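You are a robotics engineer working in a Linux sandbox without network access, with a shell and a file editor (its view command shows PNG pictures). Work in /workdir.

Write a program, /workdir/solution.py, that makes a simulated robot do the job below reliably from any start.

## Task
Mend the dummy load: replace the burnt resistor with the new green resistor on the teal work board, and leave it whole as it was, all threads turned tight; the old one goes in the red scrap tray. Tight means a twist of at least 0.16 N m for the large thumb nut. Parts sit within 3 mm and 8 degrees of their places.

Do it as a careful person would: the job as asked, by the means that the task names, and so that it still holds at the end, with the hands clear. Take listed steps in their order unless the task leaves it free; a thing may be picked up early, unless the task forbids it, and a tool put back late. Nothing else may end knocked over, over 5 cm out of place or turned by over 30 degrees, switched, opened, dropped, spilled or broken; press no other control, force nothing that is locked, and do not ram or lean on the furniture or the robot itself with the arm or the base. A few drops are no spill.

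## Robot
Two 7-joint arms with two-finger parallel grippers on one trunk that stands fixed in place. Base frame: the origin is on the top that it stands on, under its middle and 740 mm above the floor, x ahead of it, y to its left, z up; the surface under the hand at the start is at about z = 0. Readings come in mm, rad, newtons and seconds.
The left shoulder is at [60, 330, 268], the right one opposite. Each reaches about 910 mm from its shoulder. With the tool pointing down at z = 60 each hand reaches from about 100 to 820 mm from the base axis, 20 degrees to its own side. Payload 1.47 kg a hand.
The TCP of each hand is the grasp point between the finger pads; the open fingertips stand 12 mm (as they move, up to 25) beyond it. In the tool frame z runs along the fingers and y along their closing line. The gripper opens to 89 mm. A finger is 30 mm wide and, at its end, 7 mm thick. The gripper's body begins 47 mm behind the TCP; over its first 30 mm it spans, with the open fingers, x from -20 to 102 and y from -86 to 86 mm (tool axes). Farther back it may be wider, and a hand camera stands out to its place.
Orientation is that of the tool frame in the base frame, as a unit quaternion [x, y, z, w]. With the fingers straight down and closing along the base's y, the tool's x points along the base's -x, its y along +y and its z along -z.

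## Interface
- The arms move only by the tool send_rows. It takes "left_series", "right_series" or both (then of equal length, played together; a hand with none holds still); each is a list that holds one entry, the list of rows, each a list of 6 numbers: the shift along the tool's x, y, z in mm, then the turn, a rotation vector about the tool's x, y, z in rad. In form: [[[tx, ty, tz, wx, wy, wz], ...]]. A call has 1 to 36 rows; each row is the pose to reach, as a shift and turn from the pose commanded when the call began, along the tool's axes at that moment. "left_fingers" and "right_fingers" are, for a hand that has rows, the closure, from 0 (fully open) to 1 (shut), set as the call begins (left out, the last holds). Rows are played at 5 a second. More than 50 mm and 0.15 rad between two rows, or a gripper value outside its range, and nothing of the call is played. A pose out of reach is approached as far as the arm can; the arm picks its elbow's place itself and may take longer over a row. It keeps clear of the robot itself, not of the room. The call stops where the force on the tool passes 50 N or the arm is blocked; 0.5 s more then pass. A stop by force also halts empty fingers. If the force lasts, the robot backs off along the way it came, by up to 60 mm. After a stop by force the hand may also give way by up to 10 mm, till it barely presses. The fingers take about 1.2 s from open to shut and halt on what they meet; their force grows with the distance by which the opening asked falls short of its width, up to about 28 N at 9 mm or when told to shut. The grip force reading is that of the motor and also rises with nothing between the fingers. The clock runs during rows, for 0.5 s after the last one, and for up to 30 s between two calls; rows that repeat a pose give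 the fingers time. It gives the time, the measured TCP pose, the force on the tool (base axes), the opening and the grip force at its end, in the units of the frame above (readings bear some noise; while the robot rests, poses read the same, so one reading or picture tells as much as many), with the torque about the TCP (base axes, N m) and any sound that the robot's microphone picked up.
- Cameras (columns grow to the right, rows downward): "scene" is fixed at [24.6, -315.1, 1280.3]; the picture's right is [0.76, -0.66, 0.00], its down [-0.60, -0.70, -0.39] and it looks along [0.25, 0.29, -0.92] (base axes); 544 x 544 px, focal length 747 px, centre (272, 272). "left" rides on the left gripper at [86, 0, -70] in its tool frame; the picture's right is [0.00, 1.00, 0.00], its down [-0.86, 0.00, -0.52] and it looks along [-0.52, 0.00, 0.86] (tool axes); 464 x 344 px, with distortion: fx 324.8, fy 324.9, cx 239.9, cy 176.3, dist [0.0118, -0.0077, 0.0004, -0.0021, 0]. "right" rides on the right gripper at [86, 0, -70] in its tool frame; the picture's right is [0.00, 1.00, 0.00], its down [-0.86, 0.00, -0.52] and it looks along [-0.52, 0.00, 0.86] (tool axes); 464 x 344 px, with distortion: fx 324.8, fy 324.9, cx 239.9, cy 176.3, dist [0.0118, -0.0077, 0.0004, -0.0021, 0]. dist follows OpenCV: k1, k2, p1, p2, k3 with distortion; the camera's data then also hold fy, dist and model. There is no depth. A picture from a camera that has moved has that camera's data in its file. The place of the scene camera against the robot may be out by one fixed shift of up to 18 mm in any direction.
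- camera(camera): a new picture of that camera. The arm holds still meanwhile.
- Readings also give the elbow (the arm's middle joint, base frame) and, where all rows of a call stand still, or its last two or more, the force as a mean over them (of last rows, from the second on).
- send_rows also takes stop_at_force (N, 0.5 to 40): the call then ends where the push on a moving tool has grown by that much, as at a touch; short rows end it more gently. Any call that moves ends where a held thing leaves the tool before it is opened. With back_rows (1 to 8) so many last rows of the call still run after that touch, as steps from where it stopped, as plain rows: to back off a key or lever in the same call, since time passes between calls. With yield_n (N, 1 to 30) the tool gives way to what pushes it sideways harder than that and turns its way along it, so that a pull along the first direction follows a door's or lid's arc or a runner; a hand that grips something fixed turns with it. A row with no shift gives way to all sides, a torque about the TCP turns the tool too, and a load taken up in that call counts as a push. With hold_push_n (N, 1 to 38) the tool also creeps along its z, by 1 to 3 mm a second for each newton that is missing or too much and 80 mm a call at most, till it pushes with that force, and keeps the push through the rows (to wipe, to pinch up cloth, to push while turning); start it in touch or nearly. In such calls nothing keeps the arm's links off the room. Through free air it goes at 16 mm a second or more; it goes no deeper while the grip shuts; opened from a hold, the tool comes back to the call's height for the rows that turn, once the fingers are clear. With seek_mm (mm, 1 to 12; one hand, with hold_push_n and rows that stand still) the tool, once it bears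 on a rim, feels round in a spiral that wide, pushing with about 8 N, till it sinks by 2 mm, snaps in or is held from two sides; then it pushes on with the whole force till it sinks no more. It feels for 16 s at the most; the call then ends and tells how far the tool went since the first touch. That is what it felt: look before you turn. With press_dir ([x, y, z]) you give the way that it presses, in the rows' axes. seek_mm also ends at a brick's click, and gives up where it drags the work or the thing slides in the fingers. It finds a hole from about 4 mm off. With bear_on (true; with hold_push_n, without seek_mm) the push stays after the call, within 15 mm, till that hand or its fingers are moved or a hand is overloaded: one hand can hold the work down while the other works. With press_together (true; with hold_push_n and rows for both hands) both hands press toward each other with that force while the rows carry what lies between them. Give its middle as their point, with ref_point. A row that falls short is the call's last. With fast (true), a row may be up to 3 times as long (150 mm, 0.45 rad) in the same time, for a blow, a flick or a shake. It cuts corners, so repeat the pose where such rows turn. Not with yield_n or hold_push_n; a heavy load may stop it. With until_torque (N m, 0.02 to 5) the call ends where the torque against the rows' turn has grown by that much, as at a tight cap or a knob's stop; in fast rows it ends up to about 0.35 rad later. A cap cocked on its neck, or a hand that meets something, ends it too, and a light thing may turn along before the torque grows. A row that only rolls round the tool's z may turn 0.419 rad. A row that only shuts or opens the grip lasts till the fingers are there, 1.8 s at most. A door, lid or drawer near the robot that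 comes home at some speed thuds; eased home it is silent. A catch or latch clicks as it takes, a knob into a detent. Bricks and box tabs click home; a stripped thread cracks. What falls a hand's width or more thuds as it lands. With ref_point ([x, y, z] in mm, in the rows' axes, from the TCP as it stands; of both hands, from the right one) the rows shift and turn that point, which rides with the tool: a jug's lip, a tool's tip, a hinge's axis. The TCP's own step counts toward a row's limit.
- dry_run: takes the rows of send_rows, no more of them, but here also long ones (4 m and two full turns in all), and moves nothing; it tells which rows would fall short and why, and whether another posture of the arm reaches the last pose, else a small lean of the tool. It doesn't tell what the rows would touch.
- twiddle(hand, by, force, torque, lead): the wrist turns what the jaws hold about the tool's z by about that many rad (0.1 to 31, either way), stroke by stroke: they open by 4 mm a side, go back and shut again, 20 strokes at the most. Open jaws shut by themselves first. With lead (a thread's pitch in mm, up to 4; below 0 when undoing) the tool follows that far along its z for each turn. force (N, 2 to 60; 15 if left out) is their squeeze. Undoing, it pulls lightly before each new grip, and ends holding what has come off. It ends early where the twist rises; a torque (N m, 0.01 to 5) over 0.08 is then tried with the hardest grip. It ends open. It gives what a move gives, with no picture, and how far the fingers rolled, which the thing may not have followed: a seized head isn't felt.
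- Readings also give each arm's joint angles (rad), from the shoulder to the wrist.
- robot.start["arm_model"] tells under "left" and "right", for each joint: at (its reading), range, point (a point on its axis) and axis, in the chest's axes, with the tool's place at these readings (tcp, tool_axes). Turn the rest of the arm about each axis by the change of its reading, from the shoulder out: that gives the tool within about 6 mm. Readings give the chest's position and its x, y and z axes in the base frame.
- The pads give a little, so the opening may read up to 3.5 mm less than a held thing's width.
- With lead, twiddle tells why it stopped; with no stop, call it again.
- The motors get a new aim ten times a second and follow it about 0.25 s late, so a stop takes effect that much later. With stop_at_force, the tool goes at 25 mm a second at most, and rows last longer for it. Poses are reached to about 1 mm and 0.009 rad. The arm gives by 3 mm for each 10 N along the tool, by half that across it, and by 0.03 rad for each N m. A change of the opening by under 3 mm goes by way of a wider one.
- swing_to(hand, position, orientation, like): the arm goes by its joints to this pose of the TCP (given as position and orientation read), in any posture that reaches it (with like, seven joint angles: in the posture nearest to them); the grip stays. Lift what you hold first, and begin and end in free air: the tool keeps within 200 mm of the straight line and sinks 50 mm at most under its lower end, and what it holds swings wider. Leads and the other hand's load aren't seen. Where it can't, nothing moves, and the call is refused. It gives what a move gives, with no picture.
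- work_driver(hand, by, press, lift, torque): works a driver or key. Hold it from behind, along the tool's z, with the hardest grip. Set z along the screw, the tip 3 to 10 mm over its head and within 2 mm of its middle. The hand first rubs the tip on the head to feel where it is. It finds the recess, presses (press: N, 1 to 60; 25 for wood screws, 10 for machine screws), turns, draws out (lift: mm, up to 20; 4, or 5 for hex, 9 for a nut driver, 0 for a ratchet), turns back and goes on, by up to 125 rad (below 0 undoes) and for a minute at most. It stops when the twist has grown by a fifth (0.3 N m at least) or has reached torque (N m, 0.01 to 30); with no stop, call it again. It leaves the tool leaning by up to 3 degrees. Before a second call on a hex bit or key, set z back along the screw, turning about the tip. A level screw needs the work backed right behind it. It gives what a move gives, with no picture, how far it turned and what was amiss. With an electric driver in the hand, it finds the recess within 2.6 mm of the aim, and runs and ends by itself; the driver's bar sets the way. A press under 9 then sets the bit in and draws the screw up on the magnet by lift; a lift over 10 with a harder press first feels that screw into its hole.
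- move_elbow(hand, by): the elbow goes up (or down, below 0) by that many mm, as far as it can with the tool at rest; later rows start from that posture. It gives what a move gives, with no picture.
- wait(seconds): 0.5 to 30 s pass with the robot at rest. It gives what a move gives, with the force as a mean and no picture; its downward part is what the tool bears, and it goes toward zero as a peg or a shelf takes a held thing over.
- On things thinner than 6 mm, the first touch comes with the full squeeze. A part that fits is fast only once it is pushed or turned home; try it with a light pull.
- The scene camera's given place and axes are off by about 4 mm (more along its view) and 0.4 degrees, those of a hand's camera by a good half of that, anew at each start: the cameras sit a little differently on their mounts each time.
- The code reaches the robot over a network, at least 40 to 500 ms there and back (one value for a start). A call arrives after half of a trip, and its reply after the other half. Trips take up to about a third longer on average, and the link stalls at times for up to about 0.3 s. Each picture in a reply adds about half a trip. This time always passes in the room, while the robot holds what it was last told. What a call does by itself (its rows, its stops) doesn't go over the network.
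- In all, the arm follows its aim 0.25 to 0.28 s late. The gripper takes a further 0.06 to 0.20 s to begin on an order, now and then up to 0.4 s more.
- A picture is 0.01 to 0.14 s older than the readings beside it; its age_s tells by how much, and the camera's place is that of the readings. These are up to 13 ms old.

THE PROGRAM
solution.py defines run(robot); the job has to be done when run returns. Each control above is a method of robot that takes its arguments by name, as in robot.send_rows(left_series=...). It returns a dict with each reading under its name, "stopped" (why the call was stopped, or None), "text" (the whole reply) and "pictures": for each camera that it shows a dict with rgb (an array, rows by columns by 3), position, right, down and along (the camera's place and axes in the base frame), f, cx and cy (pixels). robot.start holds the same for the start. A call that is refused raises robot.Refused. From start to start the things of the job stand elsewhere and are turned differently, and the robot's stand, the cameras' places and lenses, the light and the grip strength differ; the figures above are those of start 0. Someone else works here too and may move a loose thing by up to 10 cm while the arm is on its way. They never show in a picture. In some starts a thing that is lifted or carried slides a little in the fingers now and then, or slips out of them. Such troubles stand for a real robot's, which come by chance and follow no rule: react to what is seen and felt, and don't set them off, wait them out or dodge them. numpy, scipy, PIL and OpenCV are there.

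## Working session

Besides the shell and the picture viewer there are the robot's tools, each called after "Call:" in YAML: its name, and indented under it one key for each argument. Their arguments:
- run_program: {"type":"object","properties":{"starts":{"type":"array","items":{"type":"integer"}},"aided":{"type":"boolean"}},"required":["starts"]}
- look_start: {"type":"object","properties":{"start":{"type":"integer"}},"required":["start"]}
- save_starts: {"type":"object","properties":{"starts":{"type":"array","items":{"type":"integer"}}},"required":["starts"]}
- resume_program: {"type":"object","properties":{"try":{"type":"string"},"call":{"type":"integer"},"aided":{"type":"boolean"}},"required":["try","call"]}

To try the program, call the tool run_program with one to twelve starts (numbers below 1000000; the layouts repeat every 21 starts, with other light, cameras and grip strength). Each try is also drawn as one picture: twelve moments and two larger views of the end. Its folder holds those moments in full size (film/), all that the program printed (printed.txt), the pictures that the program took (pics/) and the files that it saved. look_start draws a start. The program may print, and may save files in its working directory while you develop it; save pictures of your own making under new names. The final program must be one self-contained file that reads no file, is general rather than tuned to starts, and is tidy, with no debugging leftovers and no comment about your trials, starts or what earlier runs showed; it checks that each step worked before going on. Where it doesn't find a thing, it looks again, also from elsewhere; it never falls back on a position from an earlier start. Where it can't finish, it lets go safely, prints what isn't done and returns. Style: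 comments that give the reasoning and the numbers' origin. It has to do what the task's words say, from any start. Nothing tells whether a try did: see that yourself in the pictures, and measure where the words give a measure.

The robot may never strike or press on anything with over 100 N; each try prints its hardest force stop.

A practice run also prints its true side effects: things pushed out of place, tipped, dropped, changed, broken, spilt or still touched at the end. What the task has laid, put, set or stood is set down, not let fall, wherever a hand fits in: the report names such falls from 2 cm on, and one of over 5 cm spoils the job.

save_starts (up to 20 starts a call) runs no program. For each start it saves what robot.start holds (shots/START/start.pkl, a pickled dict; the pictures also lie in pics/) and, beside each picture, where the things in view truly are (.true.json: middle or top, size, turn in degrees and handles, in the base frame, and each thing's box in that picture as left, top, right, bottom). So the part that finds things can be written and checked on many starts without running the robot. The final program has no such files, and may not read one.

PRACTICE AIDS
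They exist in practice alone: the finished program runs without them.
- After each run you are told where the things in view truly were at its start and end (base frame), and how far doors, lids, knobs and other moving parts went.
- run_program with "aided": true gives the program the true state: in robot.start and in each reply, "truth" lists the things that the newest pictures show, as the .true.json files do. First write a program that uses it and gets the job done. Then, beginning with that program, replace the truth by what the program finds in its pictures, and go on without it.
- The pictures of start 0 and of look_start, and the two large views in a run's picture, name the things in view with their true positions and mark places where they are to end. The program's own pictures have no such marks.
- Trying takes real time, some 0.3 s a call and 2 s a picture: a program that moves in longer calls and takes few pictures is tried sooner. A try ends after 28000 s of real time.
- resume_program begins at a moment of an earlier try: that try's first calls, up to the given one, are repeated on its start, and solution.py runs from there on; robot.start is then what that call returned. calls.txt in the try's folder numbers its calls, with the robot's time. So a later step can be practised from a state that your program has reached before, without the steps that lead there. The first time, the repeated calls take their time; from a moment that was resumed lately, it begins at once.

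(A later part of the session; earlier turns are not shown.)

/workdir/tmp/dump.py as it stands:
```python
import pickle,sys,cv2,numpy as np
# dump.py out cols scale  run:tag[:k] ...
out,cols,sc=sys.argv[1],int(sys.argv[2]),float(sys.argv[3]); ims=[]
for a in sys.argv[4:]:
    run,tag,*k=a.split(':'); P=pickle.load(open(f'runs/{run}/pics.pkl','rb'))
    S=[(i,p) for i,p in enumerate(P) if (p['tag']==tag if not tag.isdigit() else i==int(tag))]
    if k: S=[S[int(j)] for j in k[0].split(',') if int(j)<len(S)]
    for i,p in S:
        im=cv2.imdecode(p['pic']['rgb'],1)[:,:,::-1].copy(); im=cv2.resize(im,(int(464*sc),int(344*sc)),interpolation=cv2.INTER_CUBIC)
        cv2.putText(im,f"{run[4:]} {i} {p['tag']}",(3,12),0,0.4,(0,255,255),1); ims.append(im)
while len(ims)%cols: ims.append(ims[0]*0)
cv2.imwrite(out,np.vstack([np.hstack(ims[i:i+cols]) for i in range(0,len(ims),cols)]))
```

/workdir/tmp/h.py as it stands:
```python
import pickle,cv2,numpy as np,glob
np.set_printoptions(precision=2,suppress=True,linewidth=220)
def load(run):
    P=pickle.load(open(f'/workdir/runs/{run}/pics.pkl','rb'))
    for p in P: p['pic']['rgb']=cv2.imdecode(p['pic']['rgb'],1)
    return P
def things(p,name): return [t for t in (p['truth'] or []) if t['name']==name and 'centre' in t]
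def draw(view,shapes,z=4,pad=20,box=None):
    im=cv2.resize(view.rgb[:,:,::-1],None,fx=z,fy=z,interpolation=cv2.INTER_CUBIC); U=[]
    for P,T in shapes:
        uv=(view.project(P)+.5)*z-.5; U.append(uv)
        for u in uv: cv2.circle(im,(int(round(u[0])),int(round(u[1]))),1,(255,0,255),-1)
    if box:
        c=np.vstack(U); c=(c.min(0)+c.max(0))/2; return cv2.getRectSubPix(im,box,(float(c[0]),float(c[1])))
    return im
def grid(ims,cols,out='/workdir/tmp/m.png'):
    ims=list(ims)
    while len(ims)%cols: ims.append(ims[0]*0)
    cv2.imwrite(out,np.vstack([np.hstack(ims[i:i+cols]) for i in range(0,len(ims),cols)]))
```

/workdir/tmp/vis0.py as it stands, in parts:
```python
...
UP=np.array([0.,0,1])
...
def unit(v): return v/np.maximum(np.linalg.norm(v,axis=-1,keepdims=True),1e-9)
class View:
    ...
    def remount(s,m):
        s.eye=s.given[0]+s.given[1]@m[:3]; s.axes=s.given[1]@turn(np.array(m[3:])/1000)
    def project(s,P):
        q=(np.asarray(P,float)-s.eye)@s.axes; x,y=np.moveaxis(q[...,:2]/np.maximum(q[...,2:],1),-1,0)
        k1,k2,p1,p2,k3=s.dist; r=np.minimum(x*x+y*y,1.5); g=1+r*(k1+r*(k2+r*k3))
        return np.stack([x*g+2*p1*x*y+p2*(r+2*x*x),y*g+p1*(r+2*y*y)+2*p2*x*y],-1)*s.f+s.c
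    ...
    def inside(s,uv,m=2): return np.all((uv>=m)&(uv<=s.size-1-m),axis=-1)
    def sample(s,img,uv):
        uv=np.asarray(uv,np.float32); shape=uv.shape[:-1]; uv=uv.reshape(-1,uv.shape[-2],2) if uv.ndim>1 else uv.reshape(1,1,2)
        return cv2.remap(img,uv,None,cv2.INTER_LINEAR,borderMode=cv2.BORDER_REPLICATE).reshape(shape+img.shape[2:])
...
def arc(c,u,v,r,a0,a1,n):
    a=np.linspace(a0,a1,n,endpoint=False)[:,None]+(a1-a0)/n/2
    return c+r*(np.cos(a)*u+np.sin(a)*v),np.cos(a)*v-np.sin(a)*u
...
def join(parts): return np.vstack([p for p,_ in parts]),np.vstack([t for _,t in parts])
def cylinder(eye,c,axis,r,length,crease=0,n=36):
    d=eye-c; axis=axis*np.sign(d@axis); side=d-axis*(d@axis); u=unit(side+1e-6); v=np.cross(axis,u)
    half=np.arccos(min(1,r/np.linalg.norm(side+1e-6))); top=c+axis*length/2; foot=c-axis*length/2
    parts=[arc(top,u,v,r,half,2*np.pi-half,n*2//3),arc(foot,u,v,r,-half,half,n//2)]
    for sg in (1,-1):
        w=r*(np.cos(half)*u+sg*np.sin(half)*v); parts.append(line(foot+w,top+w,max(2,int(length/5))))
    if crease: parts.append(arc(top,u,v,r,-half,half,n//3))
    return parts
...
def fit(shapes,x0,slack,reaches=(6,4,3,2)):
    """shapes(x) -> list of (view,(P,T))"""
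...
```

```bash
cd /workdir; cat > tmp/t1.py <<'E'
import sys; sys.path.insert(0,'tmp')
from h import *; from vis0 import *
import vis0
CA=np.array([[0,1,0],[-0.8559,0,-0.5171],[-0.5171,0,0.8559]]).T; CA=Rotation.from_matrix(CA).as_matrix()
def nut(eye,top,r=12.5,h=9.2,b=3.65):
    return join(cylinder(eye,top-UP*h/2,UP,r,h,crease=1)+[arc(top,np.array([1.,0,0]),np.array([0,1.,0]),b,0,2*np.pi,16)])
for s in range(12):
    P=load(f'008_start{s}'); C=[p for p in P if p['tag'] in('cal','survey','pre nuton')][:8]
    nuts=sorted([np.array(t['centre'],float) for t in things(C[2],'large thumb nut')],key=lambda p:p[1])
    V=[View(p['pic']) for p in C]; obs=[]
    for v,p in zip(V,C):
        v.R=Rotation.from_quat(p['read']['left_orientation']).as_matrix(); v.t=np.array(p['read']['left_position']); v.g=v.given
        for k,n in enumerate(nuts):
            sh=lambda x:[(v,nut(v.eye,np.r_[x[:2],117]))]
            x,q=fit(sh,n[:2],[10,10],(10,8,6,4,3,2,2))
            if q>0.7: obs.append((v,k,v.project(np.r_[x[:2],117]),x,q))
    for mode in 'ab':
        for v in V:
            R=v.R if mode=='a' else v.g[1]@CA.T
            v.given=(v.t+R@[86,0,-70],R@CA)
        def res(x):
            r=[]
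            for v,k,uv,_,_ in obs: v.remount(x[:6]); r.append((v.project(np.r_[x[6+2*k:8+2*k],117])-uv)/0.3)
            return np.r_[np.ravel(r),x[:3]/2.5,x[3:6]/5]
        o=least_squares(res,np.r_[np.zeros(6),nuts[0][:2],nuts[1][:2]]); x=o.x
        print(s,mode,len(obs),'mount',x[:6],'nut err',x[6:8]-nuts[0][:2],x[8:]-nuts[1][:2],'rms px %.2f'%(np.sqrt(np.mean(o.fun[:-6]**2))*.3),'sep %.2f'%np.linalg.norm(x[6:8]-x[8:]))
E
python tmp/t1.py
```

```text
0 a 15 mount [-0.54  3.26  0.3   1.24  0.86 -4.11] nut err [-0.03 -0.03] [-0.18 -0.01] rms px 0.16 sep 86.02
0 b 15 mount [-0.49  3.14 -0.03  0.42  0.59 -3.07] nut err [-0.05 -0.13] [-0.15  0.07] rms px 0.14 sep 86.20
1 a 16 mount [-0.65  1.76  0.3  -3.52 -3.13 -0.04] nut err [-0.17  0.33] [-0.06  0.06] rms px 0.19 sep 85.73
1 b 16 mount [-0.63  1.62  0.12 -4.33 -3.38 -0.79] nut err [-0.07  0.37] [-0.11  0.22] rms px 0.14 sep 85.85
2 a 15 mount [-1.42 -1.51  1.56  0.61 -0.57 -3.13] nut err [0.11 0.08] [-0.21 -0.14] rms px 0.27 sep 85.79
2 b 15 mount [-1.33 -1.55  1.61  0.25 -0.98 -0.68] nut err [0.07 0.18] [-0.21 -0.03] rms px 0.23 sep 85.78
3 a 15 mount [-0.7   0.34 -4.3   3.39  2.06  3.31] nut err [-0.   -0.05] [-0.04  0.25] rms px 0.27 sep 86.29
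3 b 15 mount [-0.55  0.42 -4.25  3.81  0.93  1.95] nut err [ 0.02 -0.08] [-0.2  0.2] rms px 0.26 sep 86.28
4 a 16 mount [ 0.8   1.66  2.64 -2.09 -0.02  1.59] nut err [-0.09  0.22] [0.03 0.34] rms px 0.25 sep 86.11
4 b 16 mount [ 0.92  1.51  2.43 -3.2  -0.8   1.76] nut err [-0.03  0.14] [0.13 0.38] rms px 0.21 sep 86.24
5 a 16 mount [ 0.86  1.1   0.23  0.19  0.55 -1.38] nut err [-0.2   0.13] [-0.17 -0.02] rms px 0.15 sep 85.84
5 b 16 mount [ 0.94  1.02  0.06 -0.09  0.09 -1.61] nut err [-0.14  0.07] [-0.12  0.  ] rms px 0.14 sep 85.93
6 a 14 mount [ 0.82  2.29  1.29 -4.21  2.32  3.66] nut err [-0.11 -0.17] [ 0.14 -0.06] rms px 0.34 sep 86.11
6 b 14 mount [ 0.48  2.55  1.56 -2.14  4.33  3.24] nut err [-0.11 -0.  ] [ 0.02 -0.05] rms px 0.26 sep 85.95
7 a 16 mount [-1.8   0.7  -1.84  1.8   0.26  6.07] nut err [0.01 0.23] [0.14 0.1 ] rms px 0.13 sep 85.87
7 b 16 mount [-1.91  0.89 -2.32  3.12  0.51  4.37] nut err [-0.02  0.15] [0.01 0.24] rms px 0.13 sep 86.08
8 a 11 mount [-2.06  3.82  1.98  3.17 -2.9  -4.27] nut err [-0.05  0.29] [0.06 0.2 ] rms px 0.25 sep 85.91
8 b 11 mount [-1.83  3.92  1.3   3.95 -4.13 -4.41] nut err [0.04 0.12] [0.11 0.35] rms px 0.25 sep 86.24
9 a 16 mount [-0.13  2.08  1.74  4.21  0.98  2.5 ] nut err [0.03 0.14] [0.06 0.31] rms px 0.17 sep 86.17
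9 b 16 mount [-0.04  2.04  1.53  3.88  0.32  3.7 ] nut err [-0.06  0.02] [0.11 0.3 ] rms px 0.25 sep 86.28
10 a 16 mount [ 1.57  0.23 -2.51  0.16 -1.69 -0.75] nut err [-0.18  0.13] [0.03 0.24] rms px 0.28 sep 86.11
10 b 16 mount [ 1.2   0.28 -2.37  0.73  0.38 -1.73] nut err [-0.09  0.21] [-0.02  0.23] rms px 0.28 sep 86.02
11 a 16 mount [ 0.48  0.06 -3.55  1.03  5.22 -0.12] nut err [-0.23  0.09] [-0.13  0.03] rms px 0.22 sep 85.93
11 b 16 mount [ 0.47 -0.13 -3.25 -0.34  5.11  0.05] nut err [-0.13  0.17] [-0.06 -0.01] rms px 0.24 sep 85.82
```

```bash
cd /workdir; cat >> tmp/h.py <<'E'
from scipy.spatial.transform import Rotation as _R
def toolpose(p): return np.array(p['read']['left_position']),_R.from_quat(p['read']['left_orientation']).as_matrix()
E
cat > tmp/t3.py <<'E'
import sys; sys.path.insert(0,'tmp')
from h import *; from vis0 import *
from collections import defaultdict
S=defaultdict(list)
for s in range(12):
    P=load(f'008_start{s}'); p=P[1]; v=View(p['pic']); L=np.array(things(p,'vented cover')[0]['centre'],float)
    def col(v,pts):
        uv=v.project(np.array(pts,float).reshape(-1,3)); uv=uv[v.inside(uv)]
        if not len(uv): return np.zeros((0,3))
        c=v.sample(cv2.GaussianBlur(v.rgb.astype(np.float32),(0,0),1),uv)+4
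        return np.c_[np.log(c[:,0]/c[:,1]),np.log(c[:,2]/c[:,1]),np.log(c[:,1])]
    g=np.array([(L[0]+x,L[1]+y,9) for x in range(60,160,10) for y in range(-280,100,10)]); ref=np.median(col(v,g),0); print(s,'board',ref,np.exp(ref[2]).round())
    def add(n,v,pts):
        c=col(v,pts)
        if len(c): S[n].append(c-ref)
    for p in P:
        if p['tag'] in('scene','lostscene'): continue
        v=View(p['pic']); tag=p['tag']
        if tag=='survey':
            add('board',v,[(L[0]+x,L[1]+y,9) for x in range(-100,160,10) for y in range(150,270,10)] if p is P[0] else g[:0])
            add('table',v,[(L[0]+185,L[1]+y,0) for y in range(-280,280,20)]+[(L[0]-175,v.eye[1]+y,0) for y in range(-100,100,20)])
            add('ring',v,[(L[0]-64+13*np.cos(a),L[1]-160+13*np.sin(a),22) for a in np.arange(0,6.3,.5)])
        if tag in('survey','cal','open','laid nut','pre nut','pre nuton'):
            for t in things(p,'large thumb nut'):
                if tag in('laid nut','pre nut') and np.hypot(*(np.array(t['centre'])-toolpose(p)[0])[:2])>10: continue
                add('nut',v,[np.array(t['centre'])+[8*np.cos(a),8*np.sin(a),7] for a in range(6)])
        if tag in('survey','cal'):
            add('cover',v,[(L[0]+x,L[1]+y,103) for x in(-12,0,12) for y in(-72,-10,0,10,72)])
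            for t in things(p,'red scrap tray'):
                if tag=='survey' and p is P[1]: add('tray',v,[np.array(t['centre'])+[x,y,-9] for x in(-15,0,15) for y in(-15,0,15)])
        if tag=='open' and p is [q for q in P if q['tag']=='open'][0]:
            for y,n in((24,'green'),(62,'green'),(-62,'green'),(-24,'burnt')):
                add(n,v,[(L[0]+9.5,L[1]+y,z) for z in range(54,82,4)]); add(n+'cap',v,[(L[0]+x,L[1]+y,97) for x in(-4,0,4)])
            add('base',v,[(L[0]+28,L[1]+y,33) for y in range(-80,80,10)])
        if tag in('pre new','held new'):
            t=min(things(p,'green resistor'),key=lambda t:np.hypot(*(np.array(t['centre'])-toolpose(p)[0])[:2])); c=np.array(t['centre'],float); u=unit((v.eye-c)*[1,1,0])
            add('green '+tag,v,[c+u*9.5+[0,0,z] for z in range(-16,17,4)])
for n,c in S.items():
    c=np.vstack(c); print('%-16s'%n,len(c),'R/G',np.percentile(c[:,0],[2,50,98]),'B/G',np.percentile(c[:,1],[2,50,98]),'G',np.percentile(c[:,2],[2,50,98]))
E
python tmp/t3.py
```

```text
0 board [-0.32 -0.06  4.54] 94.0
1 board [-0.37 -0.05  4.59] 98.0
2 board [-0.41 -0.02  4.41] 82.0
3 board [-0.33 -0.    4.68] 107.0
4 board [-0.35 -0.02  4.65] 105.0
5 board [-0.42  0.03  4.9 ] 134.0
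6 board [-0.34 -0.03  4.82] 124.0
7 board [-0.43  0.03  4.44] 84.0
8 board [-0.38 -0.04  4.79] 120.0
9 board [-0.36 -0.09  4.64] 103.0
10 board [-0.36 -0.01  4.64] 103.0
11 board [-0.39  0.    4.5 ] 90.0
board            3744 R/G [-0.02  0.01  0.04] B/G [-0.01  0.    0.01] G [-0.17  0.02  0.17]
table            816 R/G [0.38 0.41 0.89] B/G [-0.13 -0.11 -0.09] G [-0.41  0.38  0.63]
ring             312 R/G [-0.01  0.08  0.56] B/G [-0.42 -0.01  0.01] G [-1.25 -0.24  0.07]
nut              1754 R/G [0.36 0.59 0.63] B/G [-0.97 -0.83 -0.13] G [-0.52  0.17  0.81]
cover            1260 R/G [0.34 0.36 0.38] B/G [-0.02  0.01  0.02] G [-0.03  0.48  0.82]
tray             108 R/G [0.93 1.1  1.21] B/G [-0.13 -0.07 -0.03] G [-0.88 -0.66 -0.3 ]
green            252 R/G [-0.45 -0.29  0.08] B/G [-0.56 -0.44 -0.25] G [-0.82 -0.57 -0.35]
greencap         108 R/G [0.28 0.36 0.37] B/G [-0.01 -0.    0.03] G [0.36 0.71 0.98]
burnt            84 R/G [0.36 0.44 0.6 ] B/G [-0.27 -0.09 -0.03] G [-1.86 -1.56 -1.07]
burntcap         36 R/G [0.33 0.48 0.49] B/G [-0.14 -0.13 -0.07] G [-0.27 -0.05  0.08]
base             192 R/G [0.35 0.37 0.38] B/G [-0.01  0.01  0.02] G [-0.93 -0.65 -0.37]
green pre new    108 R/G [-0.53 -0.4  -0.03] B/G [-0.43 -0.36 -0.15] G [-0.77 -0.58 -0.4 ]
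green held new   342 R/G [-0.54 -0.31  0.37] B/G [-0.47 -0.4  -0.04] G [-0.84 -0.58 -0.26]
```

```bash
cd /workdir; cat > tmp/t4.py <<'E'
import sys; sys.path.insert(0,'tmp')
from h import *; from vis0 import *
def tint(rgb):
    c=np.log(cv2.GaussianBlur(rgb.astype(np.float32),(0,0),1.0)+4); return np.dstack([c[...,0]-c[...,1],c[...,2]-c[...,1],c[...,1]])
def ref_of(rgb):
    t=tint(rgb); m=(t[...,0]<-0.2)&(abs(t[...,1])<0.2); return np.median(t[m],0)
def classes(rgb,ref):
    a,b,l=np.moveaxis(tint(rgb)-ref,-1,0)
    return dict(board=(abs(a)<0.14)&(abs(b)<0.1),brass=(b<-0.58)&(a>0.3)&(a<0.8),green=(b<-0.2)&(a<0.05),red=(a>0.78)&(b>-0.3),
      silver=(abs(a-0.35)<0.1)&(abs(b)<0.055)&(l>-0.25),brown=(a>0.25)&(a<0.78)&(b<-0.04)&(b>-0.4)&(l<-0.5))
COL=dict(board=(90,90,0),brass=(0,255,255),green=(0,255,0),red=(0,0,255),silver=(255,255,255),brown=(255,0,255))
ims=[]
for s,tags in ((5,[1,23,40,28]),(7,[0,23,40,31]),(8,[1,37,40,31]),(2,[1,45,40,28]),(11,[0,37,42,30])):
    P=load(f'008_start{s}'); ref=ref_of(P[0]['pic']['rgb'])
    for i in tags:
        rgb=P[i]['pic']['rgb']; C=classes(rgb,ref); o=np.zeros_like(rgb)
        for k,m in C.items(): o[m]=COL[k]
        o=cv2.addWeighted(o,0.6,rgb[:,:,::-1].copy(),0.5,0); cv2.putText(o,f'{s} {i} '+P[i]['tag'],(3,12),0,.4,(0,255,255)); ims.append(cv2.resize(o,(464,344)))
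grid(ims,4)
E
python tmp/t4.py
```

```text
(no output)
```

View /workdir/tmp/m.png

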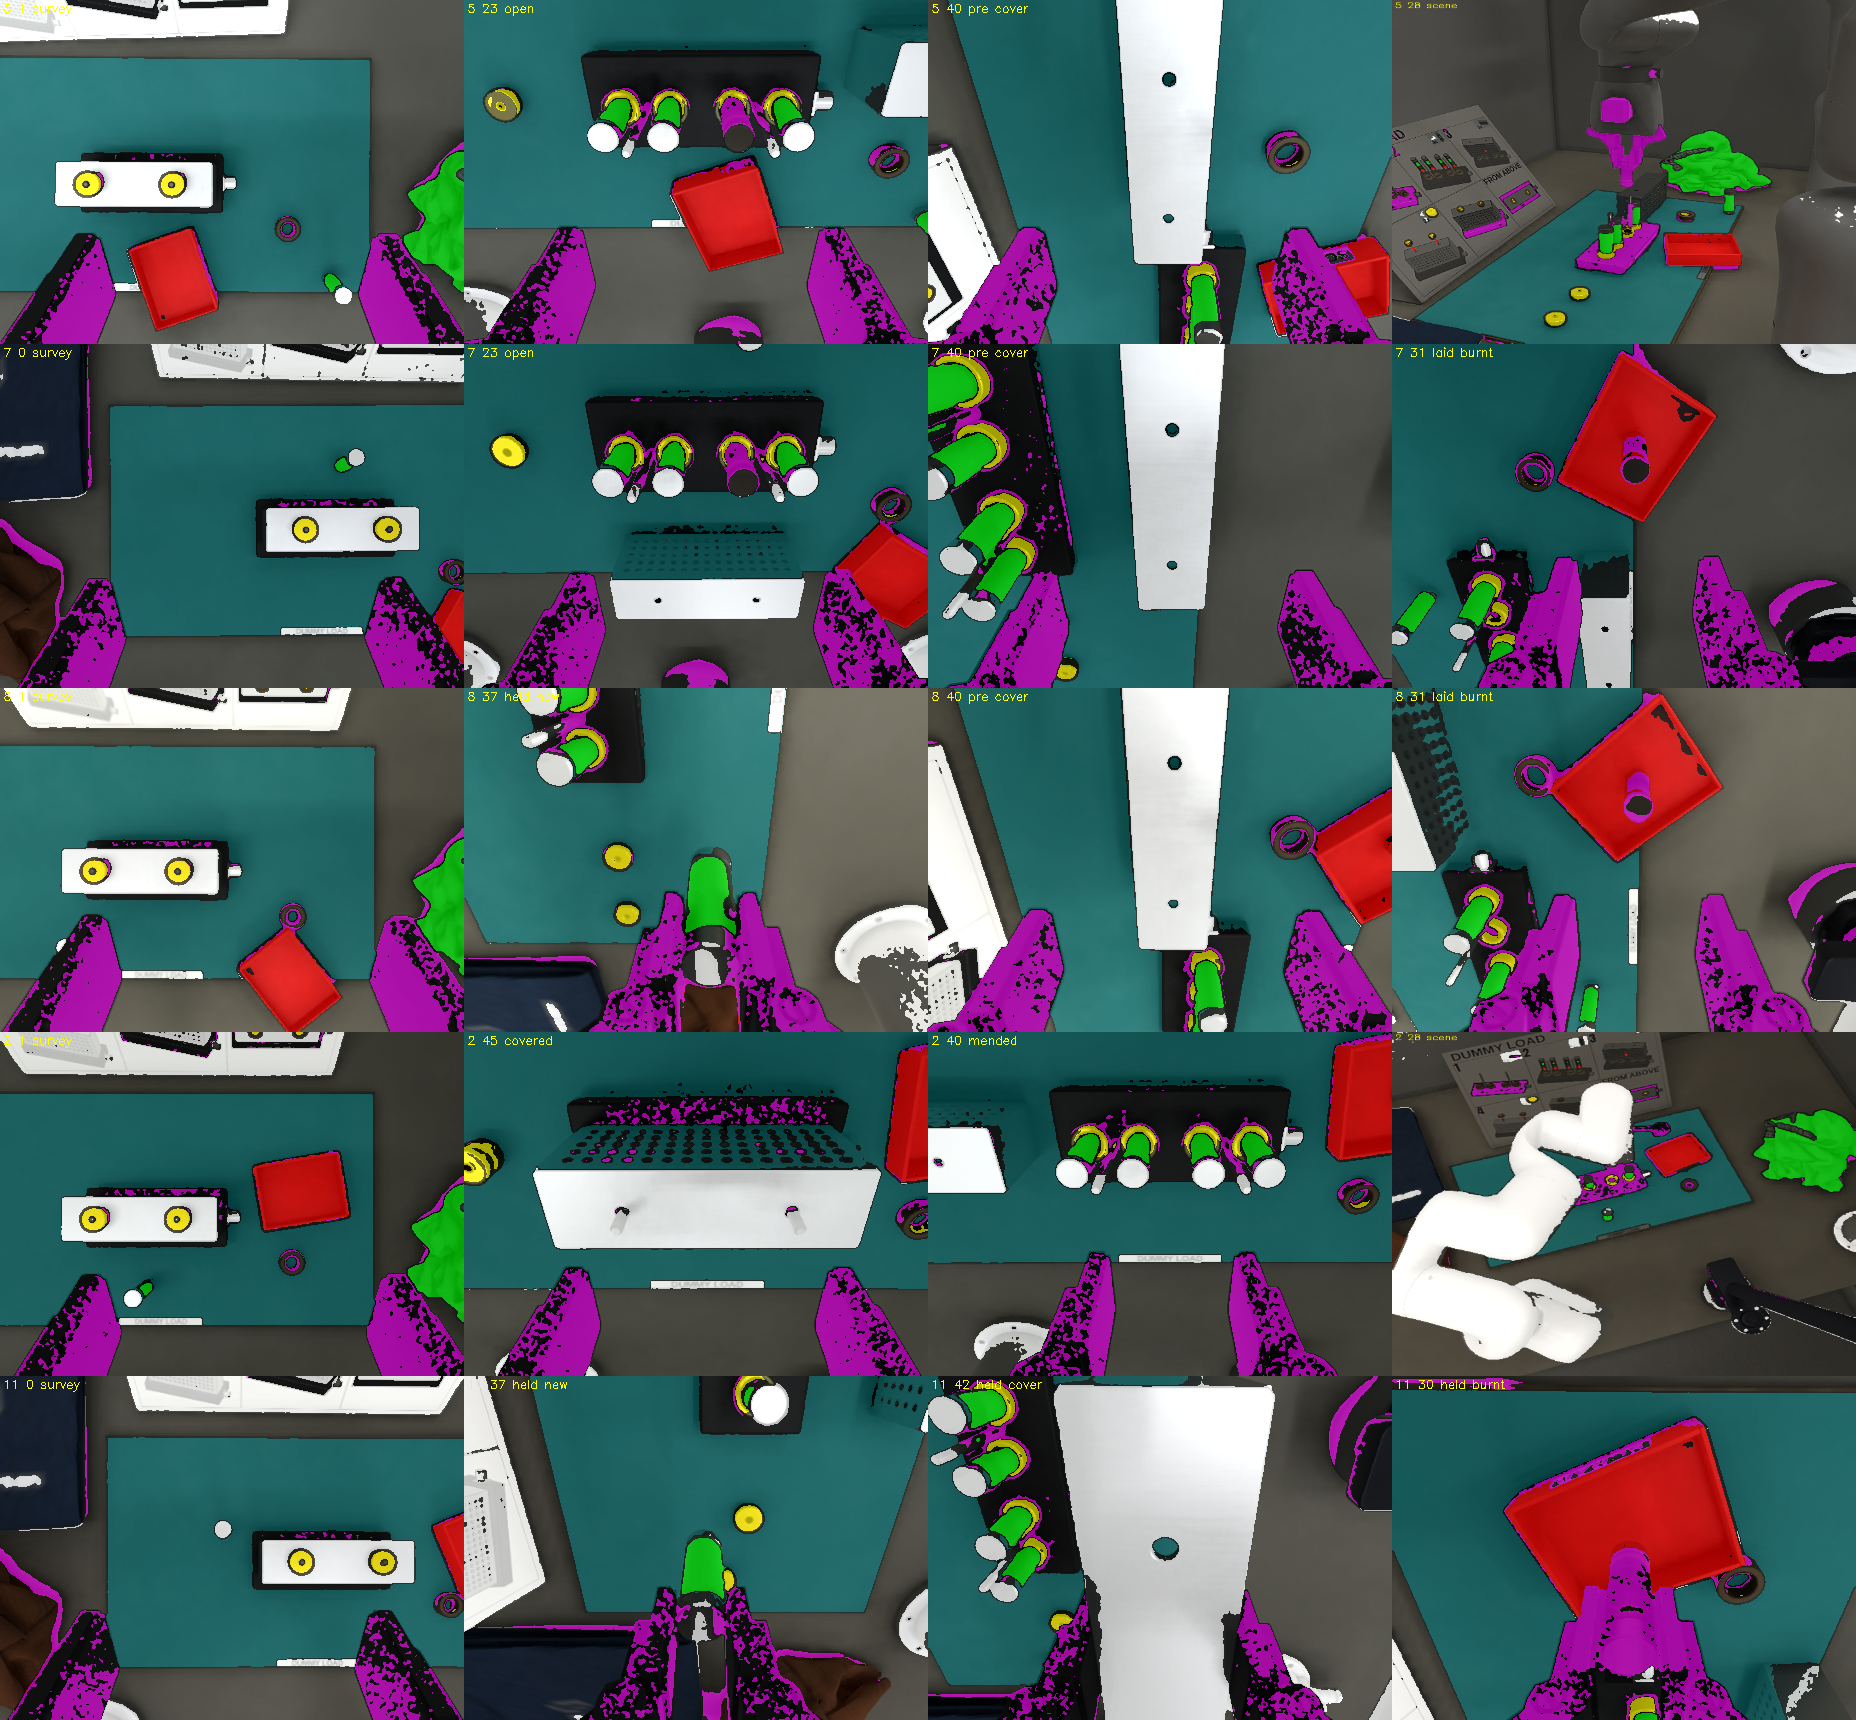

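```bash
cd /workdir; python - <<'E'
import json,numpy as np
for s in range(20):
    T={}
    for c in ['scene','left','right']:
        for t in json.load(open(f'shots/{s}/pics/000_{c}.true.json'))['things']:
            if 'centre' in t: T[t['name']]=t
    f=lambda n:(T[n]['centre'][:2],int(np.hypot(T[n]['centre'][0]-60,T[n]['centre'][1]-330))) if n in T else None
    print(s,'load',f('vented cover'),'res',f('green resistor'),'tray',f('red scrap tray'))
E
python tmp/dump.py tmp/m.png 2 2 "008_start0:held new:2" "008_start6:held nut:5" "008_start0:covered" "008_start6:empty:1"
```

```text
0 load ([364.0, 86.0], 389) res ([233.0, -31.0], 400) tray ([439.0, -119.0], 587)
1 load ([364.0, 36.0], 422) res ([223.0, -65.0], 427) tray ([397.0, -171.0], 603)
2 load ([364.0, 136.0], 360) res ([271.0, 153.0], 275) tray ([397.0, -49.0], 507)
3 load ([364.0, 136.0], 360) res ([404.0, 270.0], 349) tray ([401.0, -61.0], 518)
4 load ([364.0, 36.0], 422) res ([263.0, 20.0], 370) tray ([219.0, -124.0], 481)
5 load ([364.0, 36.0], 422) res ([236.0, -196.0], 554) tray ([241.0, 8.0], 369)
6 load ([364.0, 36.0], 422) res ([328.0, -224.0], 615) tray ([439.0, -169.0], 626)
7 load ([364.0, -14.0], 459) res ([447.0, -40.0], 535) tray ([217.0, -215.0], 567)
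8 load ([364.0, 36.0], 422) res ([275.0, 130.0], 293) tray ([221.0, -134.0], 491)
9 load ([364.0, 36.0], 422) res ([433.0, 95.0], 440) tray ([229.0, -161.0], 519)
10 load ([314.0, 36.0], 388) res ([224.0, 97.0], 284) tray ([223.0, -205.0], 559)
11 load ([314.0, 36.0], 388) res ([351.0, 163.0], 335) tray ([326.0, -180.0], 575)
12 load ([364.0, 136.0], 360) res ([445.0, 147.0], 426) tray ([439.0, -69.0], 550)
13 load ([364.0, 86.0], 389) res ([272.0, 107.0], 307) tray ([439.0, -119.0], 587)
14 load ([364.0, 136.0], 360) res ([226.0, 44.0], 330) tray ([354.0, -120.0], 537)
15 load ([314.0, 36.0], 388) res ([365.0, 166.0], 346) tray ([337.0, -181.0], 581)
16 load ([364.0, 136.0], 360) res ([305.0, -136.0], 526) tray ([209.0, -13.0], 373)
17 load ([364.0, 36.0], 422) res ([243.0, 52.0], 332) tray ([363.0, -203.0], 613)
18 load ([364.0, 136.0], 360) res ([361.0, -45.0], 480) tray ([439.0, -69.0], 550)
19 load ([364.0, 36.0], 422) res ([245.0, 41.0], 343) tray ([244.0, -52.0], 424)
```

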